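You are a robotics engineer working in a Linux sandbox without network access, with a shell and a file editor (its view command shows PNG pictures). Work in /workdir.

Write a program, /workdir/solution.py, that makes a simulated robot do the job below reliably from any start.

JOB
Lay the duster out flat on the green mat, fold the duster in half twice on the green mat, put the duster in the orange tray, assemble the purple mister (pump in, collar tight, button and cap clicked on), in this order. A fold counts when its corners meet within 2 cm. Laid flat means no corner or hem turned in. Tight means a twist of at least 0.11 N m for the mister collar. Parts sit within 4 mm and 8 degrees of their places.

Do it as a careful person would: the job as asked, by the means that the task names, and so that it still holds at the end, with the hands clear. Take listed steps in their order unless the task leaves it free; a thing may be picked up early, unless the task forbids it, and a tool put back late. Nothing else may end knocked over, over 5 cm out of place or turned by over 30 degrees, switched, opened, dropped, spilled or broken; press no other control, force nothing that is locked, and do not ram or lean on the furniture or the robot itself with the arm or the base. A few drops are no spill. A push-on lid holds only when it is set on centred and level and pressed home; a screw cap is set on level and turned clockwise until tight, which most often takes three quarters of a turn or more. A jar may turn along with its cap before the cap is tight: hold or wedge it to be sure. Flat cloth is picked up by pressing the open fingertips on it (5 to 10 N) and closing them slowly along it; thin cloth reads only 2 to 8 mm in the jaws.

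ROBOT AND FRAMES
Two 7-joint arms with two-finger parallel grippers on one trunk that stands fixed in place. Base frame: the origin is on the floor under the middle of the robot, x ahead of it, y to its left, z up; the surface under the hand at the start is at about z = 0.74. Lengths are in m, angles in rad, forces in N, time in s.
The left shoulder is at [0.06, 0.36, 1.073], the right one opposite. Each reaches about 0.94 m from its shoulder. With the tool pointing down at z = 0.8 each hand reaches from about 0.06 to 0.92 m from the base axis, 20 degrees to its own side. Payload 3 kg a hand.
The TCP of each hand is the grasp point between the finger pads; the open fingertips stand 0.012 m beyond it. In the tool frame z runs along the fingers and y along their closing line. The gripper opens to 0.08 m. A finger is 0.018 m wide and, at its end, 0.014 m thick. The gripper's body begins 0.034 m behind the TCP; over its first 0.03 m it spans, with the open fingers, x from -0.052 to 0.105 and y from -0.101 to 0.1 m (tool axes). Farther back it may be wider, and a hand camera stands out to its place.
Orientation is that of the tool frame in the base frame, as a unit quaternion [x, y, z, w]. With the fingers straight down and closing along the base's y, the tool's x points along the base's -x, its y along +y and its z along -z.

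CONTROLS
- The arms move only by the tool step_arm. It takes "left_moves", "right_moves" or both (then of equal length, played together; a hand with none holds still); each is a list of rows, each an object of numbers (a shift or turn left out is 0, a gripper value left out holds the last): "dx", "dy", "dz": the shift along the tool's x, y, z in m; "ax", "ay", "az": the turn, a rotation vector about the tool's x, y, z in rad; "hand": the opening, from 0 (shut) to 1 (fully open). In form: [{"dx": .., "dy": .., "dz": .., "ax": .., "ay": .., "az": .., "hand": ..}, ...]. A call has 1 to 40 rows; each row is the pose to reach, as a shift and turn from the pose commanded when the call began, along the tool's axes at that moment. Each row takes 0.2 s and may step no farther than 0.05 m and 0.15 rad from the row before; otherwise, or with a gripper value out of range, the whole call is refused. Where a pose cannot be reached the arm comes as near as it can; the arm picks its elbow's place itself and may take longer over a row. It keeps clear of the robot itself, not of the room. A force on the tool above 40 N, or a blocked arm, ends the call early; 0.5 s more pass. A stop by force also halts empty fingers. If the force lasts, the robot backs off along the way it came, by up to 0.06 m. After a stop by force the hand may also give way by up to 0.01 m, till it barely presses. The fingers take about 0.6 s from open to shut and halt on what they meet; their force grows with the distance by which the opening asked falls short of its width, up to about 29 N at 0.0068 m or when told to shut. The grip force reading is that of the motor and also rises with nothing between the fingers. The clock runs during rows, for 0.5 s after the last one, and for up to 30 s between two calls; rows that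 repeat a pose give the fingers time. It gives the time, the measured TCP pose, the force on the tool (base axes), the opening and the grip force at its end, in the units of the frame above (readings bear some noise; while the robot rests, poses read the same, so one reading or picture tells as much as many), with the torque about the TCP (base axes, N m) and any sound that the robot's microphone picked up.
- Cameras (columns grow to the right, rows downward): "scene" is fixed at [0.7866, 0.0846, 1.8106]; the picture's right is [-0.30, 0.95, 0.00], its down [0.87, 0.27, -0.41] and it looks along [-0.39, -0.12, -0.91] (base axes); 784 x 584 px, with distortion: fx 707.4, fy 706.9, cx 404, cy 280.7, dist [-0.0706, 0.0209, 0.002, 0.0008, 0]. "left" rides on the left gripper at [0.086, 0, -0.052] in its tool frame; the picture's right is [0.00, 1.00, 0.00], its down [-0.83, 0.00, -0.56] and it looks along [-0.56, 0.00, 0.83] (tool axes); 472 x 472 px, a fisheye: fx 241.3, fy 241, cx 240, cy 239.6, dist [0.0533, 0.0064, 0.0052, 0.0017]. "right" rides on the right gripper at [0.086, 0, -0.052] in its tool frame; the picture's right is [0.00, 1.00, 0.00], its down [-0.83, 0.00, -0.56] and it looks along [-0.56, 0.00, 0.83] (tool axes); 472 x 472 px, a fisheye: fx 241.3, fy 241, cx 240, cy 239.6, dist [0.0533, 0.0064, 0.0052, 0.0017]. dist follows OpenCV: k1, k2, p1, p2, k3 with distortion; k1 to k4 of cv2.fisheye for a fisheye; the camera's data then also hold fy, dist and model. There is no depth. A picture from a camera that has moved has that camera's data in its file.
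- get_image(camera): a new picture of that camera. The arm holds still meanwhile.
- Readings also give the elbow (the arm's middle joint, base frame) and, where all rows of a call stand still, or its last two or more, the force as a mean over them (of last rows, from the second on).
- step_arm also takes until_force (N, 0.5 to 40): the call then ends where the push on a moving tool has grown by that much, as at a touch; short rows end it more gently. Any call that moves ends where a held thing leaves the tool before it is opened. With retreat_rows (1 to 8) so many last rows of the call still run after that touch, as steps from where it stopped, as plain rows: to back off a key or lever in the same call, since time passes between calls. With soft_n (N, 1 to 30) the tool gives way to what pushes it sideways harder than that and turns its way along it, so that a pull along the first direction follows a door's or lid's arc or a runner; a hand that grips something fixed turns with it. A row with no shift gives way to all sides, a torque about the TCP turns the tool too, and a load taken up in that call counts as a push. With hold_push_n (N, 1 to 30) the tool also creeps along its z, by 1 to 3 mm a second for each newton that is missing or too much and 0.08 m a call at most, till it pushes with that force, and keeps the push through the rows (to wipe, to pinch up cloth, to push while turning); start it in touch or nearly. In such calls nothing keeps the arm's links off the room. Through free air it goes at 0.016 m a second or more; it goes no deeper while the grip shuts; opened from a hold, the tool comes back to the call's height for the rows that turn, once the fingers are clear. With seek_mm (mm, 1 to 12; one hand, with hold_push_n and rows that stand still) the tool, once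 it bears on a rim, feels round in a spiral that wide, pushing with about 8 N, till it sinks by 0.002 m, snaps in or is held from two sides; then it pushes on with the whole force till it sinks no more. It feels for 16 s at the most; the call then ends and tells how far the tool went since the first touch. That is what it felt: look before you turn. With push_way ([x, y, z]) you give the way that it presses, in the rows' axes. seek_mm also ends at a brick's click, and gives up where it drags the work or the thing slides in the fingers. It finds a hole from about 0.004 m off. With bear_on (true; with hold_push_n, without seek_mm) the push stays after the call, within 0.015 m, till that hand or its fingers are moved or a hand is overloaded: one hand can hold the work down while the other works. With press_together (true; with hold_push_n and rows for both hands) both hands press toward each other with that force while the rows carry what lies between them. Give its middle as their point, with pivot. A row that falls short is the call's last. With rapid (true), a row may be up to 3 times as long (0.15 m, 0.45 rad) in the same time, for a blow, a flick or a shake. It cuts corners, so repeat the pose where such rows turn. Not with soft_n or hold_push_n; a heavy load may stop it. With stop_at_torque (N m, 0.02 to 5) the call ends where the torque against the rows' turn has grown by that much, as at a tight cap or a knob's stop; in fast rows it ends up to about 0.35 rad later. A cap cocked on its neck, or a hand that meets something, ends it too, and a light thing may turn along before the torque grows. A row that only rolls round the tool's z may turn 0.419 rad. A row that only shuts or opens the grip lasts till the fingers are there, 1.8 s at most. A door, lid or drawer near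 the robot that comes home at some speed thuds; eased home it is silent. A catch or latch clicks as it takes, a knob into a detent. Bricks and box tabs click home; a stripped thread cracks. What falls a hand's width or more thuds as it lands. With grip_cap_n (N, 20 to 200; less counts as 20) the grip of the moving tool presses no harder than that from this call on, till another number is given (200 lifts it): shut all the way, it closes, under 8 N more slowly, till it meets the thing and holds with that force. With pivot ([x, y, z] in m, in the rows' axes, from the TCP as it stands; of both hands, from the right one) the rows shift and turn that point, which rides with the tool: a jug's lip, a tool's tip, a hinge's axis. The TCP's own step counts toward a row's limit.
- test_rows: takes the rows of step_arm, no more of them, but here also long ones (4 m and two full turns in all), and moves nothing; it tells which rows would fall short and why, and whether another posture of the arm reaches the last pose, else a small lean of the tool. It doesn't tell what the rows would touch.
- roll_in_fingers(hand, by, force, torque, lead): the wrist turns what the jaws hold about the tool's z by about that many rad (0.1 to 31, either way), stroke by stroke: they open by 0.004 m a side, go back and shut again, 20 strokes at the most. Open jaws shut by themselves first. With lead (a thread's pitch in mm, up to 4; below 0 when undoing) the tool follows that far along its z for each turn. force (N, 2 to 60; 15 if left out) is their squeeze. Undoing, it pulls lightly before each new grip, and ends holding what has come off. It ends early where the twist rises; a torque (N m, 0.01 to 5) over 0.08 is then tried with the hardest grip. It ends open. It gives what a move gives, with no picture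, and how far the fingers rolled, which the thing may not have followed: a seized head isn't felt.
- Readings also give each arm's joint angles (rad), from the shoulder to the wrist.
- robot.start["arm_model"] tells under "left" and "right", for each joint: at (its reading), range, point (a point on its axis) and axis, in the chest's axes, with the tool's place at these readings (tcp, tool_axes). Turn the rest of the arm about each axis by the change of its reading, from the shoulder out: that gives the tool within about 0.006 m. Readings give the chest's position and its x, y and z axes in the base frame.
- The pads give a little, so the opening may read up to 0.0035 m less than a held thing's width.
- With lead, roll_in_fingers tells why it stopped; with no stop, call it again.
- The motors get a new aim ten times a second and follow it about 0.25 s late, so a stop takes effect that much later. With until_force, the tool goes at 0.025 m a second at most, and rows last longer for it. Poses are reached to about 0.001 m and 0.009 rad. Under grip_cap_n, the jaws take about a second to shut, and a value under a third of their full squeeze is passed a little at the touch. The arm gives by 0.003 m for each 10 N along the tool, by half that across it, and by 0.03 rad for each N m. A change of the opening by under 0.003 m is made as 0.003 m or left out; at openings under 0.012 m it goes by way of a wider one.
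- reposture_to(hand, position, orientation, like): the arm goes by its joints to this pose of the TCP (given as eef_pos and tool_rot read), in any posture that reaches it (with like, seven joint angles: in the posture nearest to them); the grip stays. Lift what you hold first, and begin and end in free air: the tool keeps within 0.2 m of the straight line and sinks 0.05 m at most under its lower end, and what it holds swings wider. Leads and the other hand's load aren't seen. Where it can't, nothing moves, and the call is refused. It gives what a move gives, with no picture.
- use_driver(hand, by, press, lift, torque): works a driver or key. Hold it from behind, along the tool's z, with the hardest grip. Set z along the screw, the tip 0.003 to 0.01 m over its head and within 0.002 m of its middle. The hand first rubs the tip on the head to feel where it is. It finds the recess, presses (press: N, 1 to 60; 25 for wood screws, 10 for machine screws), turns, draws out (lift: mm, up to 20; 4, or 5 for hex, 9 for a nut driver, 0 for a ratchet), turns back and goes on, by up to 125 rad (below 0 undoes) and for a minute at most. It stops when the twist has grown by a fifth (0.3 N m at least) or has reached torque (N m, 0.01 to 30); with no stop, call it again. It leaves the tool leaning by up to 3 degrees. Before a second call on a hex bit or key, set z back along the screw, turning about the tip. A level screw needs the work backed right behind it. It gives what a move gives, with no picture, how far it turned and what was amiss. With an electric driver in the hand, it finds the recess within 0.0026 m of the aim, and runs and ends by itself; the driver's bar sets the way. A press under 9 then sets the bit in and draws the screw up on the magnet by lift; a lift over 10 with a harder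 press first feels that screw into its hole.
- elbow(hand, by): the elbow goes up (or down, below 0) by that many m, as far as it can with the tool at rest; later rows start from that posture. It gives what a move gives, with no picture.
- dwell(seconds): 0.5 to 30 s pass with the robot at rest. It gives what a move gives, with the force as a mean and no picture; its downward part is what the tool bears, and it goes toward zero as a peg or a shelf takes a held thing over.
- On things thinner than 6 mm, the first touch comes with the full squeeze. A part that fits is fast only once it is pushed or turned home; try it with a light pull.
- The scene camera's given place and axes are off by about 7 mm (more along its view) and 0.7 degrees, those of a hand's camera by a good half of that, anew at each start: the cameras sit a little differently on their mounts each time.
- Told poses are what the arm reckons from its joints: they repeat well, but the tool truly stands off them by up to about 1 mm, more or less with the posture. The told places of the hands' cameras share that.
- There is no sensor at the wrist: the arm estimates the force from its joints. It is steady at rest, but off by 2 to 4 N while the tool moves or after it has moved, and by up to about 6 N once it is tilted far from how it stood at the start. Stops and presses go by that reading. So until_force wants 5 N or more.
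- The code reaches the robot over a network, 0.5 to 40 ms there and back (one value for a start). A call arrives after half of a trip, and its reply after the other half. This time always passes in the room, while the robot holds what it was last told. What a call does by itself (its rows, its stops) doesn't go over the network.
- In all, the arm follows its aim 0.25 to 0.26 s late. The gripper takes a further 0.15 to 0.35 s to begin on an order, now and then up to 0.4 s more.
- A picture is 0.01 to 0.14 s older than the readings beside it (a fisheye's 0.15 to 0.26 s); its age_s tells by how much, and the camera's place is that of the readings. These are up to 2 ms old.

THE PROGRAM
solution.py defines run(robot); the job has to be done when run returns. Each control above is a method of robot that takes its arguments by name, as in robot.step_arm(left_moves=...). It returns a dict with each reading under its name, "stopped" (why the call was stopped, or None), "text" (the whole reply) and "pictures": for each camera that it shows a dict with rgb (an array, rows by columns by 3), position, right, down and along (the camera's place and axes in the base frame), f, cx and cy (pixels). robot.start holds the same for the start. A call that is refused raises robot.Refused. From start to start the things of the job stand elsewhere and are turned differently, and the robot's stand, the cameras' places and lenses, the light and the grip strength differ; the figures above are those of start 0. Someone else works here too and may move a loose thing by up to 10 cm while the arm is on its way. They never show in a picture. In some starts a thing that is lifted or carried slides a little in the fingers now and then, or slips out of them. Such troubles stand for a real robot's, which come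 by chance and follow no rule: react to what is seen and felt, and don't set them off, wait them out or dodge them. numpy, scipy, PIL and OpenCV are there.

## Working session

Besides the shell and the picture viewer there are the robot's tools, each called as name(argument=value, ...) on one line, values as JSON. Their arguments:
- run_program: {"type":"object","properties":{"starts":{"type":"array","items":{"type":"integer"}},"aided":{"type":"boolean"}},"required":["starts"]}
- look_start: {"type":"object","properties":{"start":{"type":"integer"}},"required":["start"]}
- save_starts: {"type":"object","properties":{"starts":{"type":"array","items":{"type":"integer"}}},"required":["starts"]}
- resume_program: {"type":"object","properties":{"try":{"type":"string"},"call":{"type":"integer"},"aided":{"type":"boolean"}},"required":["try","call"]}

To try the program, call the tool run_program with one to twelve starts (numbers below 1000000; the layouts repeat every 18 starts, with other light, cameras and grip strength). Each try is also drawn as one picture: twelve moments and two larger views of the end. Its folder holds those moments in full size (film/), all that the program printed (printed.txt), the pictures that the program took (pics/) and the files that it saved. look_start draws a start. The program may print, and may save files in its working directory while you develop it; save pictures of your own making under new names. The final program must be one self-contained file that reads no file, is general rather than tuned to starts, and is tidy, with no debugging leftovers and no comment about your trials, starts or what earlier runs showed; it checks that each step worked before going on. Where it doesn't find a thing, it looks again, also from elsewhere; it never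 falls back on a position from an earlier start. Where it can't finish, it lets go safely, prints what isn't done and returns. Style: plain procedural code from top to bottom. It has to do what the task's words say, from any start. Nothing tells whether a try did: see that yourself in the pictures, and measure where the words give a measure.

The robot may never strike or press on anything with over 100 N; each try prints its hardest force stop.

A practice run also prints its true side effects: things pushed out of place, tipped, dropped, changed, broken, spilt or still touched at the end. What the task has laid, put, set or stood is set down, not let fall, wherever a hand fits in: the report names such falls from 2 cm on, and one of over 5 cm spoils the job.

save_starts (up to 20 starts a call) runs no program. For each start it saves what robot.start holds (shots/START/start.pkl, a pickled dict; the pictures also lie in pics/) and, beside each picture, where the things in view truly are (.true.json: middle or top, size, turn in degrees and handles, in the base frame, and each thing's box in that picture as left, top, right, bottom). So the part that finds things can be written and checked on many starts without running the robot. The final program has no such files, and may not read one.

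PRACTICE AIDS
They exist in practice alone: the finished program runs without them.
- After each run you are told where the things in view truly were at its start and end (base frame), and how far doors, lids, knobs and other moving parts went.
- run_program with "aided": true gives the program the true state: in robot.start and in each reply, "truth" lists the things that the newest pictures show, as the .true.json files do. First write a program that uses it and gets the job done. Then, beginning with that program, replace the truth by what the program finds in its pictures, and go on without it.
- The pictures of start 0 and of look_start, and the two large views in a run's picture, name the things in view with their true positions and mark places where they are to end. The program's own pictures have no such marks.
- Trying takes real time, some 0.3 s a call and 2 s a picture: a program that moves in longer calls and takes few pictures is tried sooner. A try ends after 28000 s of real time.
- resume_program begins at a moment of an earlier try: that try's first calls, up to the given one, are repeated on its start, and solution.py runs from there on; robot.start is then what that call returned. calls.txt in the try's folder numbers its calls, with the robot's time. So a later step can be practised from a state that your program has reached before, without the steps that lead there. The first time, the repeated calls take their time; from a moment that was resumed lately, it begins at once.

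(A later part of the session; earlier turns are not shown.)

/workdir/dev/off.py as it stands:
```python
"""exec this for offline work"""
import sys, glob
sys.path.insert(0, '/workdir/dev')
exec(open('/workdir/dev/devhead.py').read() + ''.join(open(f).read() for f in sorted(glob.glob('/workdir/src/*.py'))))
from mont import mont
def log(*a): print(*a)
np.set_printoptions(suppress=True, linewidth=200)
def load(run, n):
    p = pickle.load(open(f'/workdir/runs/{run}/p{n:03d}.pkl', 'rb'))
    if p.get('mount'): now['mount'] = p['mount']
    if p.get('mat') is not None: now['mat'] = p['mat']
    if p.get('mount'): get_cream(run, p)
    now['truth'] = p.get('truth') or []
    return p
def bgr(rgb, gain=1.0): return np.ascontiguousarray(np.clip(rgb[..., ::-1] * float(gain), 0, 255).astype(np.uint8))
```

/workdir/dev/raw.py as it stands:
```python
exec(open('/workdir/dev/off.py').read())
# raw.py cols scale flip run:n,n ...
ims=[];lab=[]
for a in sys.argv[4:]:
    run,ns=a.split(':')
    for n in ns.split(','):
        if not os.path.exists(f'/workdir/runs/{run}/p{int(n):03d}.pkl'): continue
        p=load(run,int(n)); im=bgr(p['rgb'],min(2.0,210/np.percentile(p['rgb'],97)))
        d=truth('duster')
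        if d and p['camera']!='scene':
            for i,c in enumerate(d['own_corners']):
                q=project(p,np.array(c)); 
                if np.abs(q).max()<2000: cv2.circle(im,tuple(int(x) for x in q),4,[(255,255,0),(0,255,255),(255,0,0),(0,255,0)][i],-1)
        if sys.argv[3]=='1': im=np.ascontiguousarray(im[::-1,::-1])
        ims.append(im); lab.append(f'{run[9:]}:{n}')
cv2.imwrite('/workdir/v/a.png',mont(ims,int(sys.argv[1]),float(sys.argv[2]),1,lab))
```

View /workdir/v/a.png

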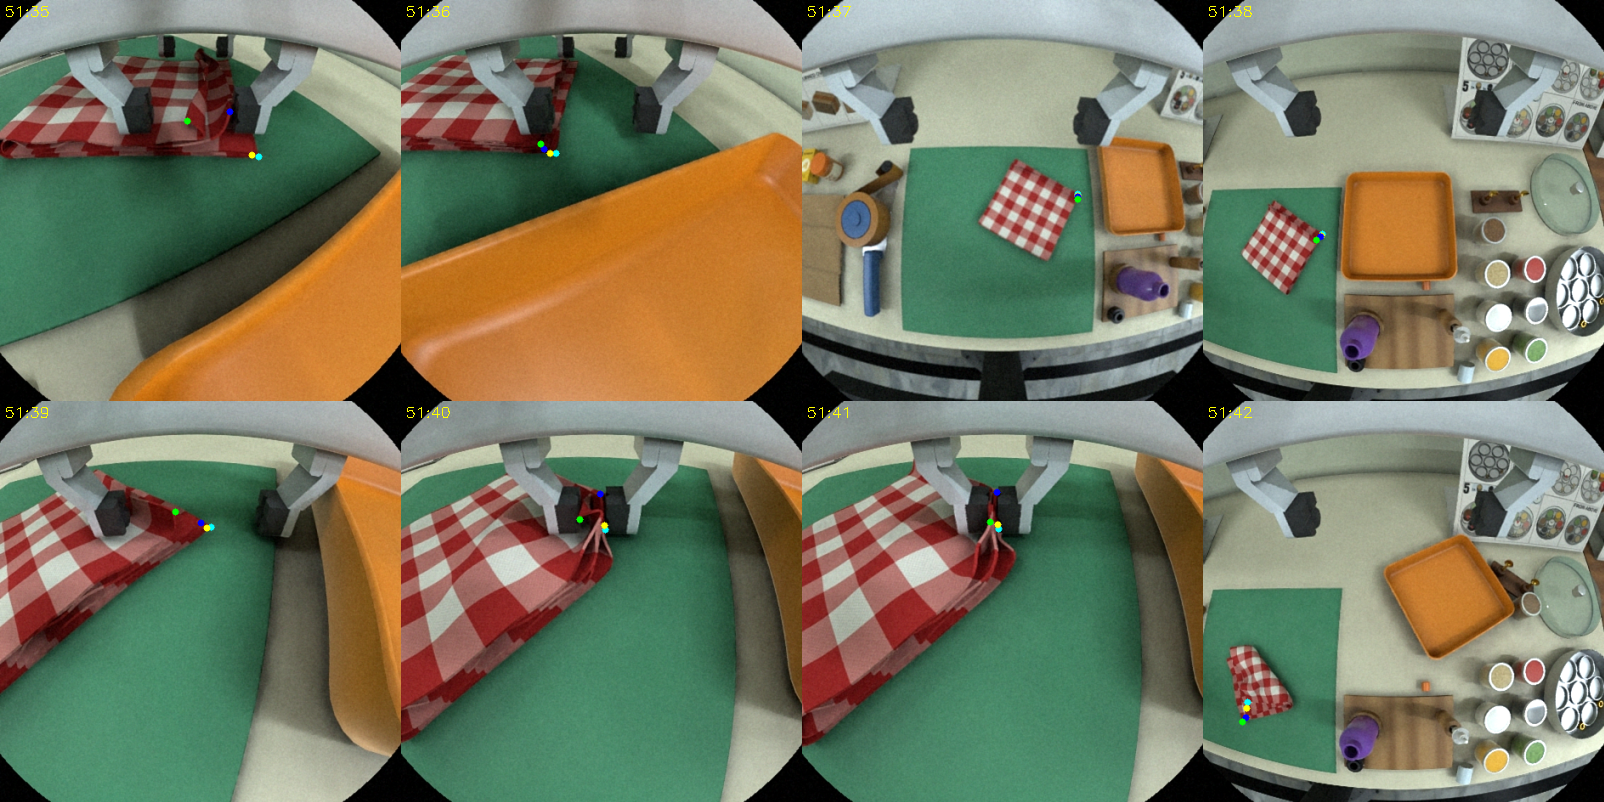

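```bash
cd /workdir; ls runs | sed 's/_start.*//' | uniq | tail -30 | tr '\n' ' '
```

```text
061 062 063 064 065 066 067 068 069 070 071 072 073 074 075 076 077 078 079 080 081 082 083 084 085 086 087 088 089 090 
```

```bash
cd /workdir; cat dev/e40.py; for r in 078 079 080 081 082 083 084 085 086 087 088 089; do for d in runs/${r}_*; do echo == $d; grep -E "^RESULT" $d/log.txt | cut -c1-170; done; done
```

```text
def quick(robot):
    begin(robot); restore('050_start%d'%start_number(),12)
    now['tray']=(np.array([0.7646,-0.209]),0.157); now['bottle']=np.array([0.5408,-0.1372,0.874,0.0,0.0,1.0])
    v=cloth_view(picture('left')); show(v)
    fold_once(v)
    v=look_at_duster(); show(v,'fold1')
    return v
def open_corner(view):
    m=cloth_rim(view).mean(0); out=LENGTHWISE-0.25*np.pi
    return outer_corner(view,m+0.1*heading(out),out)
def run(robot):
    v=quick(robot)
    if not fold_again(v):
        log('RESULT MISS fold2'); picture('left'); picture('right'); return
    v=look_at_duster(); show(v,'fold2'); tip,out=open_corner(v)
    log('RESULT fold2',now['npic'],'call',now['calls'],*gaps(out+0.25*np.pi))
    if gaps(0)[-1]>25: return
    now['peek']=1
    if not draw_into_tray(tip,out): log('RESULT MISS carry')
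    p=look_from('right',view_pose('right',now['tray'][0],1.0,0.0,0.4,0.03)); log('RESULT tray',now['npic'],*gaps(-np.pi/4),truth('duster'))
== runs/078_start9
RESULT fold2 11 call 54 along [ 2. -3. -6.  7.] across [  4.  14.  -8. -10.] max 30
RESULT even 13 call 75 along [-1. -4. -3.  8.] across [ 1. 10. -9. -2.] max 24
RESULT tray 17 along [  3. -11.   0.   7.] across [  3.  -1. -13.  11.] max 30 {'name': 'duster', 'centre': [0.779, -0.202, 0.755], 'corners': [[0.698, -0.226, 0.751], [0
== runs/079_start9
RESULT fold2 11 call 50 along [ -9.  -3. -15.  28.] across [-7.  5.  9. -8.] xy 46 max 46
RESULT tray 12 along [  71.   58.   55. -183.] across [  0.  -5. -13.  18.] xy 255 max 256 {'name': 'duster', 'centre': [0.747, -0.172, 0.766], 'corners': [[0.672, -0.073
== runs/080_start9
RESULT fold2 13 call 52 along [  6.   7. -19.   6.] across [ 1. 10. -4. -6.] xy 30 max 34
== runs/081_start9
RESULT fold2 14 call 54 along [ -1.  -1. -14.  16.] across [-4. -1. 14. -9.] xy 38 max 38
== runs/082_start9
RESULT MISS fold2
== runs/083_start9
RESULT fold2 13 call 52 along [  1.  -6.  15. -10.] across [ 4.  0. -3. -1.] xy 25 max 28
== runs/084_start9
RESULT fold2 13 call 54 along [-11. -13.  13.  11.] across [ 1. -1. -0. -0.] xy 27 max 28
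== runs/085_start9
RESULT fold2 13 call 53 along [ 1. -1.  3. -3.] across [-1.  0.  1. -1.] xy 6 max 15
RESULT tray 17 along [-2. -4.  2.  3.] across [ 4. -4.  4. -3.] xy 10 max 22 {'name': 'duster', 'centre': [0.765, -0.192, 0.755], 'corners': [[0.689, -0.188, 0.758], [0.8
== runs/086_start9
RESULT fold2 13 call 53 along [-0. -0.  1. -1.] across [ 1. -1.  0.  0.] xy 2 max 16
RESULT tray 20 along [ 7.  5. -4. -8.] across [ 18.  21. -20. -20.] xy 43 max 44 {'name': 'duster', 'centre': [0.767, -0.205, 0.752], 'corners': [[0.685, -0.145, 0.753], 
== runs/087_start9
RESULT fold2 13 call 53 along [ 0. -2.  3. -1.] across [ 1. -2.  2. -1.] xy 6 max 16
RESULT tray 20 along [-21. -14.  21.  14.] across [-38.  59.  27. -48.] xy 110 max 110 {'name': 'duster', 'centre': [0.788, -0.227, 0.76], 'corners': [[0.693, -0.175, 0.7
== runs/088_start9
RESULT fold2 4 call 45 along [-5.  5.  4. -4.] across [-1.  3. -2.  0.] xy 11 max 20
RESULT tray 12 along [-1. -7.  5.  2.] across [-6.  4.  4. -1.] xy 12 max 28 {'name': 'duster', 'centre': [0.762, -0.212, 0.749], 'corners': [[0.681, -0.15, 0.76], [0.707
== runs/089_start9
RESULT fold2 4 call 46 along [ 36.  35.  24. -95.] across [-23. -23. -24.  71.] xy 162 max 162
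```

```bash
cd /workdir; cat dev/sy.py; python3 dev/sy.py 090 | cut -c1-900
```

```text
import sys,glob,re
for d in sorted(glob.glob(f'/workdir/runs/{sys.argv[1]}_start*'),key=lambda d:int(d.split('start')[-1])):
    out=[]
    for l in open(d+'/log.txt'):
        w=l.split()
        if not w: continue
        if w[0]=='LOOK': out.append(f'{w[1]}:{w[7] if len(w)>7 else 0}')
        elif w[0]=='HANG': out.append('H')
        elif w[0]=='TAKEN': out.append('T%d'%(float(w[2])*1000))
        elif w[0]=='APEX': out.append('A' if '[]' not in l[:12] else 'a-')
        elif w[0]=='TAUT': out.append('P')
        elif w[0]=='TUGGED': out.append(last)
        elif w[0]=='STROKES': last=w[1]; out+=['(none)'] if 'None,' in l else []
        elif w[0]=='MISS': out.append('MISS' if len(w)==1 else 'nopose')
        elif w[0]=='RESULT':
            out.append('\n   '+re.sub(r'\s+',' ',l.strip()[7:]).replace('. ',' ').replace('.]',']')[:170]+'\n     ')
            if w[1]=='duster': break
    print(d.split('/')[-1],' '.join(out))
090_start36 17:0 
   duster the duster is not laid flat call 67 t 75.7 119
     
090_start38 12:0.226 H T3 A P 21:0.316 H T2 A P 30:0.331 H T1 a- MISS 37:0.184 H T3 a- MISS 44:0.274 H T2 A P 53:0.684 P 56:0.738 tug 57:0.89 tug 58:0.946 drag 59:1.006 P 62:0.742 tug 63:0.857 tug 64:0.91 tug 65:0.886 tug 66:0.838 H T2 A P 75:0.507 H T1 A P 84:0.624 
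   duster the duster is not laid flat call 564 t 898.8 2605
     
090_start40 12:0.283 MISS 13:0.289 H T3 a- MISS 20:0.185 H T0 MISS 24:0.235 H T1 A P 33:0.722 P 36:0.763 tug 37:0.935 drag 38:0.997 
   flat 38 call 259 t 380.8 0.98
      P 41:0.519 
   fold1 41 call 282 True [8 2 2 8]
      53:0.273 
   fold2 53 call 317 along [-12 6 6 -0] across [-4 3 1 -0] z [17 1 3 7] xy 19 max 25
      
   tray 61 call 347 0.058 along [ 4 -52 28 20] across [-57 162 -50 -55] z [29 1 17 17] xy 229 max 229
      64:0.177 MISS 68:0.194 H T2 A P 77:0.245 MISS 78:0.254 MISS 79:0.256 H T1 A P 88:0.325 
   duster the duster is not laid flat call 559 t 838.3 2491
     
090_start41 12:0.224 H T2 A P 21:0.713 tug 22:0.245 H T2 A P 31:0.511 P 34:0.607 P 37:0.685 H T0 MISS 41:0.222 H T3 A P 50:0.586 P 53:0.701 P 56:0.744 tug 57:0.942 drag 58:1.015 P 61:0.795 P 64:0.739 tug 65:0.949 drag 66:1.015 P 69:0.79 H T1 a- MISS 76:0.214 
   duster the duster is not laid flat call 548 t 830.7 2423
     
090_start42 13:0.219 H T1 A P 22:0.47 H T1 A P 31:0.742 tug 32:0.814 tug 33:0.864 tug 34:0.893 tug 35:0.877 P 38:0.757 tug 39:0.934 drag 40:0.954 tug 41:1.0 drag 42:1.008 P 45:0.776 tug 46:0.886 tug 47:0.847 tug 48:0.832 tug 49:0.752 P 52:0.76 tug 53:0.962 drag 54:0.991 drag 55:1.004 P 58:0.75 tug 59:0.837 tug 60:0.957 drag 61:1.024 
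   flat 61 call 540 t 787.4 1.0
      P 64:0.525 
   fold1 64 call 568 True [ 7 16 16 7]
      75:0.271 
   fold2 75 call 600 along [ 3 -9 10 -4] across [-4 -3 11 -5] z [ 1 21 6 2] xy 23 max 28
      
   tray 80 call 631 None along [ 78 -44 -22 -11] across [-18 11 18 -11] z [ 3 4 9 14] xy 125 max 125
      81:0.196 H T1 A P 90:0.498 
   duster the duster is not laid flat call 692 t 1011.9 2542
     
090_start43 12:0.279 H T1 A P 21:0.658 H T1 A P 30:0.563 H T2 A P 39:0.725 tug 40:0.205 H T1 A P 49:0.701 P 52:0.718 tug 53:0.939 drag 54:0.952 (none) P 57:0.728 tug 58:0.857 tug 59:0.889 tug 60:0.925 drag 61:1.012 
   flat 61 call 450 t 673.2 0.98
      P 64:0.513 
   fold1 64 call 474 True [11 11 4 4]
      76:0.28 
   fold2 76 call 509 along [ 13 11 -8 -16] across [-1 4 -3 -0] z [ 1 11 11 18] xy 29 max 34
      H T2 a- MISS 83:0.254 
   duster the duster is not laid flat call 563 t 850.5 2536
     
090_start46 12:0.26 H T2 A P 21:0.707 tug 22:0.904 (none) P 25:0.788 tug 26:0.899 tug 27:0.892 tug 28:0.889 tug 29:0.857 H T2 A P 38:0.59 H T2 A P 47:0.675 P 50:0.749 tug 51:0.95 (none) P 54:0.74 (none) P 57:0.756 tug 58:0.943 (none) P 61:0.753 (none) P 64:0.736 tug 65:0.946 (none) H T2 A P 74:0.537 H T2 A P 83:0.703 
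   duster the duster is not laid flat call 573 t 930.6 2472
     
090_start47 12:0.274 H T1 a- MISS 19:0.249 MISS 23:0.195 H T2 A P 32:0.59 P 35:0.664 P 38:0.681 H T1 A P 47:0.607 P 50:0.655 tug 51:0.797 P 54:0.712 P 57:0.708 P 60:0.729 P 63:0.745 tug 64:0.888 tug 65:0.92 tug 66:0.927 tug 67:0.925 H T2 A P 76:0.6 P 79:0.695 
   duster the duster is not laid flat call 553 t 867.6 2458
     
090_start49 12:0.196 H T2 A P 21:0.671 P 24:0.731 MISS 25:0.218 H T0 MISS 29:0.198 H T2 A P 38:0.228 H T1 A P 47:0.605 P 50:0.806 tug 51:0.877 tug 52:0.891 tug 53:0.896 tug 54:0.903 P 57:0.72 tug 58:0.904 drag 59:1.007 P 62:0.794 tug 63:0.965 drag 64:1.01 P 67:0.738 tug 68:0.908 drag 69:1.001 P 72:0.795 
   duster the duster is not laid flat call 569 t 896.0 2428
     
090_start50 12:0.241 H T1 A P 21:0.65 P 24:0.709 H T2 A P 33:0.284 MISS 34:0.292 H T1 A P 43:0.597 P 46:0.677 H T2 A P 55:0.672 P 58:0.678 H T0 MISS 62:0.246 H T2 A P 71:0.243 H T1 a- MISS 78:0.184 
   duster the duster is not laid flat call 490 t 758.9 2415
     
090_start51 12:0.268 H T3 A P 21:0.715 tug 22:0.909 drag 23:1.007 
   flat 23 call 129 t 187.8 1.0
      P 26:0.515 
   fold1 26 call 152 True [2 2 2 2]
      37:0.268 
   fold2 37 call 183 along [ 7 3 -0 -10] across [ 1 -0 -1 -0] z [ 1 3 7 17] xy 17 max 23
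      
   tray 42 call 214 None along [ 20 7 -10 -16] across [-18 -11 5 24] z [11 11 6 1] xy 55 max 56
      43:0.236 H T1 A P 52:0.265 H T2 a- MISS 59:0.232 H T1 A P 68:0.597 H T1 A P 77:0.692 P 80:0.681 tug 81:0.861 tug 82:0.93 tug 83:0.943 drag 84:0.986 
   duster the duster is not laid flat call 509 t 806.0 2400
     
090_start53 12:0.269 H T1 A MISS 19:0.228 H T2 a- MISS 26:0.259 H T3 A P 35:0.358 H T2 a- MISS 42:0.259 H T2 a- MISS 49:0.207 MISS 50:0.209 H T1 A P 59:0.713 P 62:0.728 tug 63:0.96 (none) P 66:0.734 P 69:0.737 tug 70:0.954 (none) H T1 MISS 74:0.279 
   duster the duster is not laid flat call 507 t 800.3 2433
     
```

```bash
cd /workdir; cat dev/tops.py; python3 dev/raw.py 8 0.48 1 090_start38:18,21,27,30,50,53,72,75 090_start41:18,21,28,31,47,50 090_start42:19,22,28,31 090_start43:18,21,27,30,36,39,46,49 090_start46:18,21,35,38,44,47 090_start47:29,32,44,47,73,76,18,19
```

```text
exec(open('/workdir/dev/off.py').read())
def draw_top(p, half=0.24):
    v=cloth_view(p)
    if v is None: return np.zeros((480,480,3),np.uint8)
    im=bgr(v['rgb'],200/np.percentile(v['rgb'][v['mask']],97))
    cv2.polylines(im,[outline(v['mask']).astype(np.int32)],True,(255,255,255),1)
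    d=truth('duster')
    im=np.ascontiguousarray(im[::-1,::-1]); n=im.shape[0]-1
    P=lambda c: tuple(int(n-x) for x in to_cells(v,c))
    if os.environ.get('TIPS'):
        for t in cloth_tips(v):
            for w in ('ahead','behind'): cv2.line(im,P(t['at']),P(t['at']+0.05*t[w]),(0,255,0) if is_corner(t) else (0,140,255) if is_corner(t,1.6) else (255,0,255),2)
        for e in cloth_edges(v):
            if e['length']>0.12: cv2.putText(im,f"{e['length']*1000:.0f}/{e['stray']*1000:.0f}",P((e['tips'][0]['at']+e['tips'][1]['at'])/2+[0,0.04]),0,0.7,(255,255,255),2)
    if d:
        for i,c in enumerate(d['own_corners']):
            q=P(c); cv2.circle(im,q,4,(255,255,0),-1); cv2.putText(im,f'{i}:{(c[2]-0.743)*1000:.0f}',(q[0]+5,q[1]),0,0.6,(0,255,255),2)
    k=int(290-half*1000)
    return im[k:-k,k:-k].copy()
if __name__=='__main__':
    if os.path.exists('/workdir/v/a.png'): os.remove('/workdir/v/a.png')
    ims=[];lab=[]
    for a in sys.argv[3:]:
        run,ns=a.split(':')
        for n in ns.split(','):
            if os.path.exists(f'/workdir/runs/{run}/p{int(n):03d}.pkl'): ims.append(draw_top(load(run,int(n)))); lab.append(f'{run[9:]}:{n}')
            elif n=='0': ims.append(np.zeros((480,480,3),np.uint8)); lab.append('')
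    cv2.imwrite('/workdir/v/a.png',mont(ims,int(sys.argv[1]),float(sys.argv[2]),1,lab))
```

View /workdir/v/a.png

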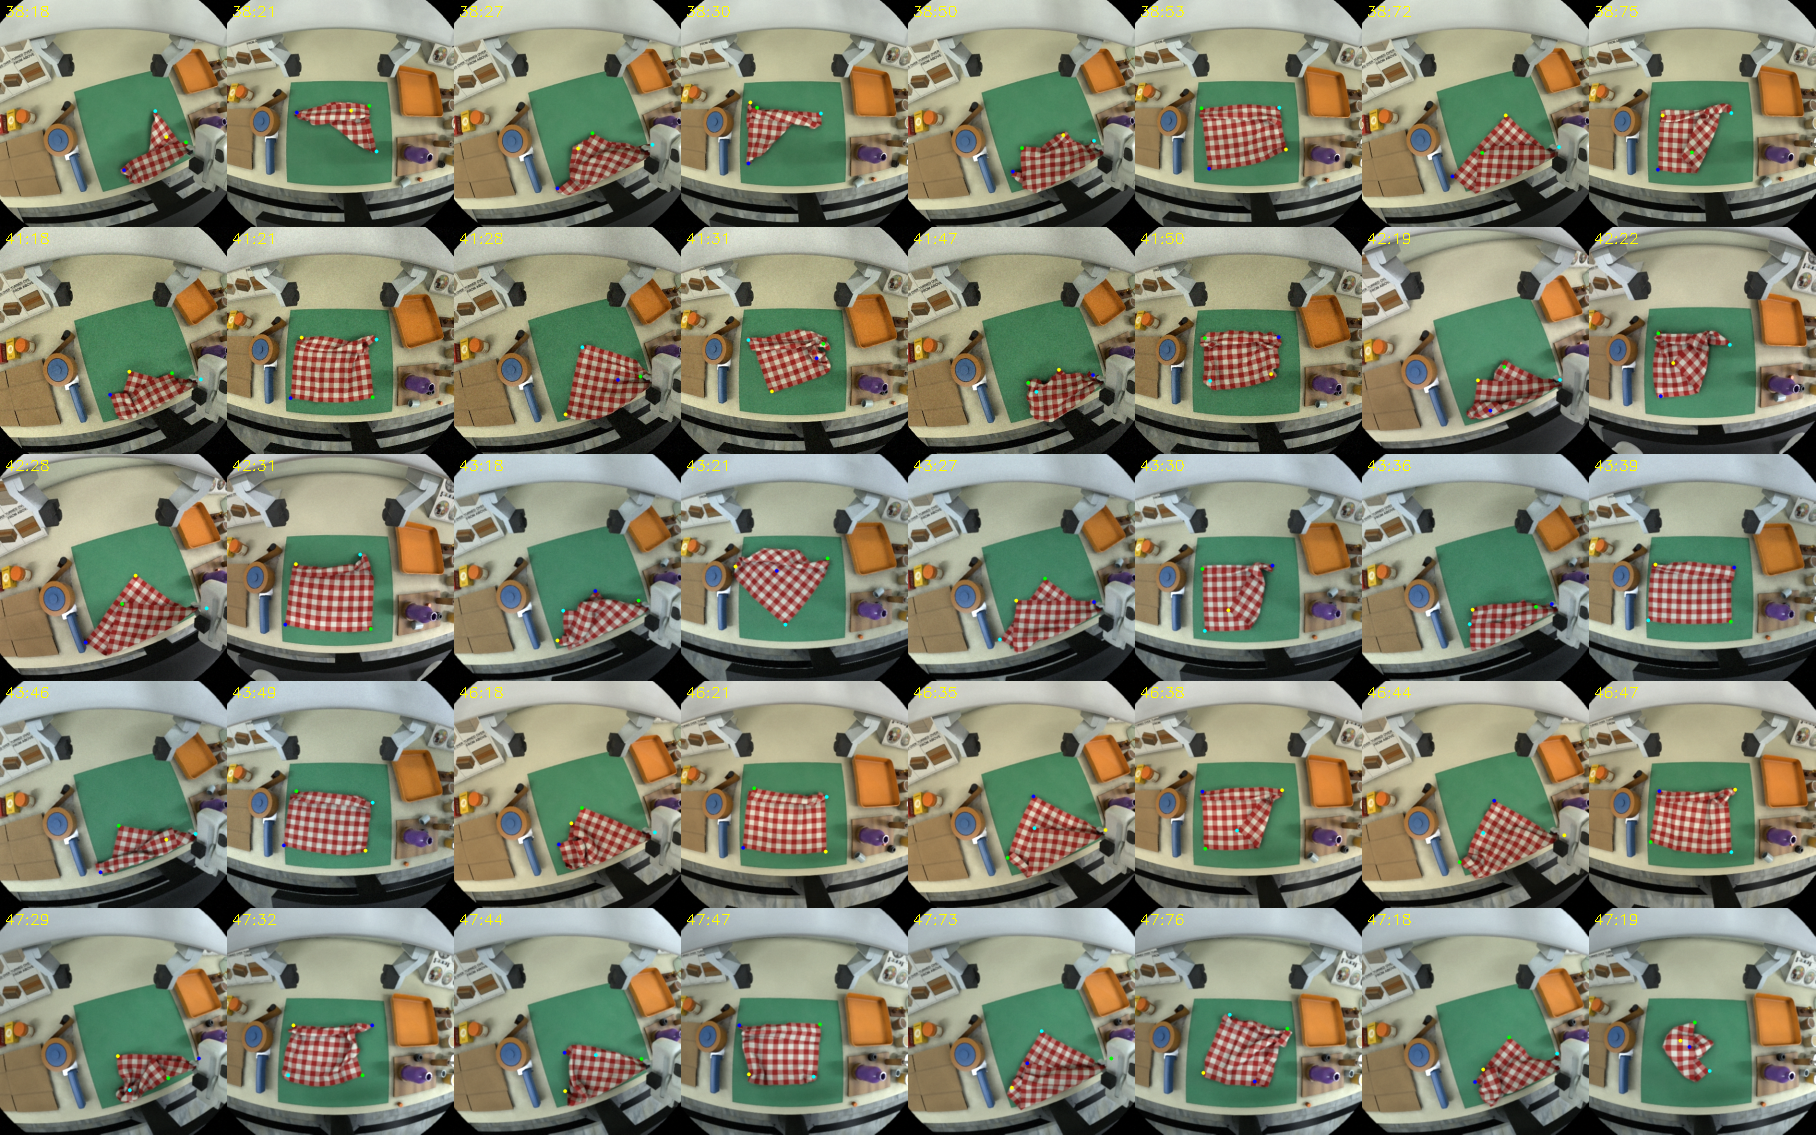

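```bash
cd /workdir; TIPS=1 python3 dev/tops.py 6 0.62 090_start38:62,63,64,65,66,0 090_start42:31,32,33,34,35,0 090_start42:45,46,47,48,49,0 090_start46:25,26,27,28,29,0 090_start47:63,64,65,66,67,0 090_start49:50,51,52,53,54,0
```

```text
(no output)
```

View /workdir/v/a.png

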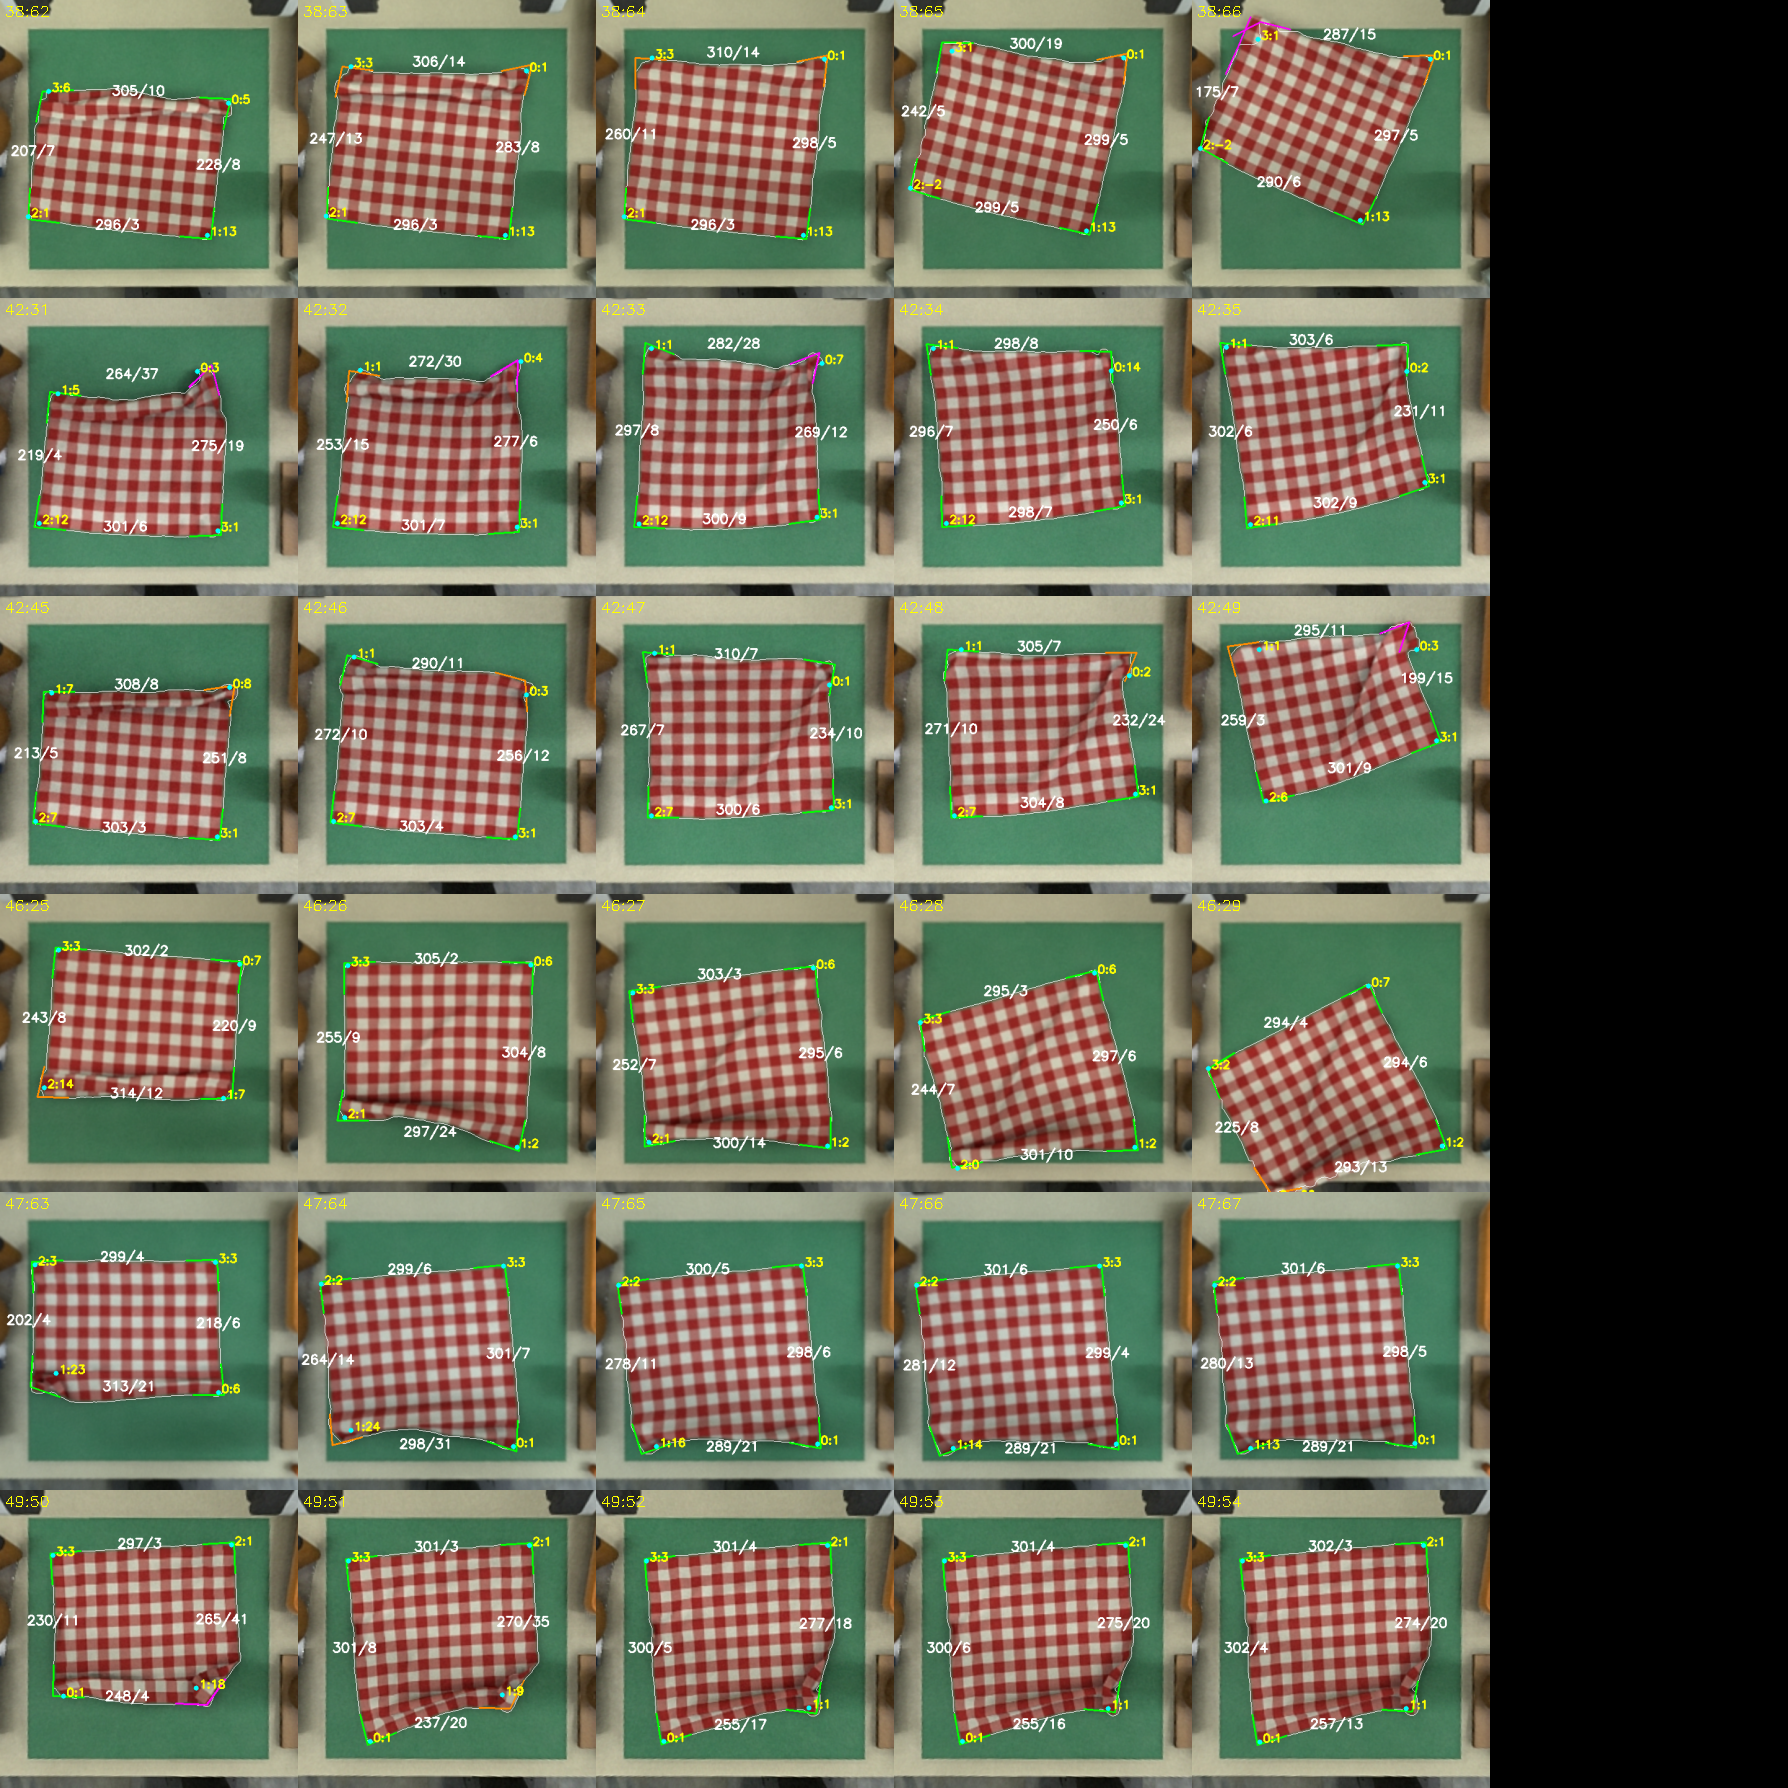

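```bash
cd /workdir; python3 dev/raw.py 6 0.66 1 090_start40:55,56,57,58,59,61 090_start42:77,78,79,67 090_start51:28,29 085_start9:14,15,16,17 088_start9:11,12; grep -n "def draw_into_tray" -A32 dev/old50h.py
```

```text
532:def draw_into_tray(tip, outward):
533-    """Hung from one hand, the folded duster would collapse. So the right hand takes its four corners together,
534-    and draws it low over the tray's rim and on to the tray's far corner."""
535-    middle, turn = now["tray"]
536-    q = squeeze_pose(tip, outward)
537-    travel({"left": parking("left")})
538-    if not pinch({"right": q}, FIRM, FULL_OPEN):
539-        return False
540-    if now.get("peek"): picture("right"); log("TNECK", now["npic"], *gaps(LENGTHWISE), truth("duster"))  #dev
541-    way = bearing(middle - q[:2])
542-    diagonal = way - wrap(4 * (way - turn - np.pi / 4)) / 4
543-    bend, end = middle - 0.05 * heading(way), middle + 0.074 * heading((way + 3 * diagonal) / 4)
544-    line = np.r_[np.linspace(q[:2], bend, 14)[1:], np.linspace(bend, end, 8)[1:]]
545-    line = np.array([place + unit(place - now["bottle"][:2]) * max(0.0, 0.15 - np.linalg.norm(place - now["bottle"][:2])) for place in line])
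546-    heights = np.interp(-off_tray(line), [-0.07, -0.03, 0.035, 0.07], [0.766, 0.798, 0.798, 0.775])
547-    heights[-7:] = np.minimum.accumulate(heights[-7:])
548-    yaws = np.linspace(outward, outward + wrap((way + 3 * diagonal) / 4 - outward), len(line)) + np.pi
549-    steps = [unwound("right", leaned_to_reach("right", pose(place, z, yaw))) for place, z, yaw in zip(line, heights, yaws)]
550-    while now.get("peek") and len(steps) > 7:  #dev
551-        stop = creep("right", *steps[:7]); steps = steps[7:]; picture("right"); log("DRAWN", now["npic"], stop, opening("right"), *gaps(0), truth("duster"))  #dev
552-    done = not creep("right", *steps) and holding(["right"])
553-    creep("right", np.r_[steps[-1][:2], TRAY_FLOOR + TIP + 0.006, steps[-1][3:]])
554-    set_jaws({"right": 0.056})
555-    lift(["right"])
556-    return done
```

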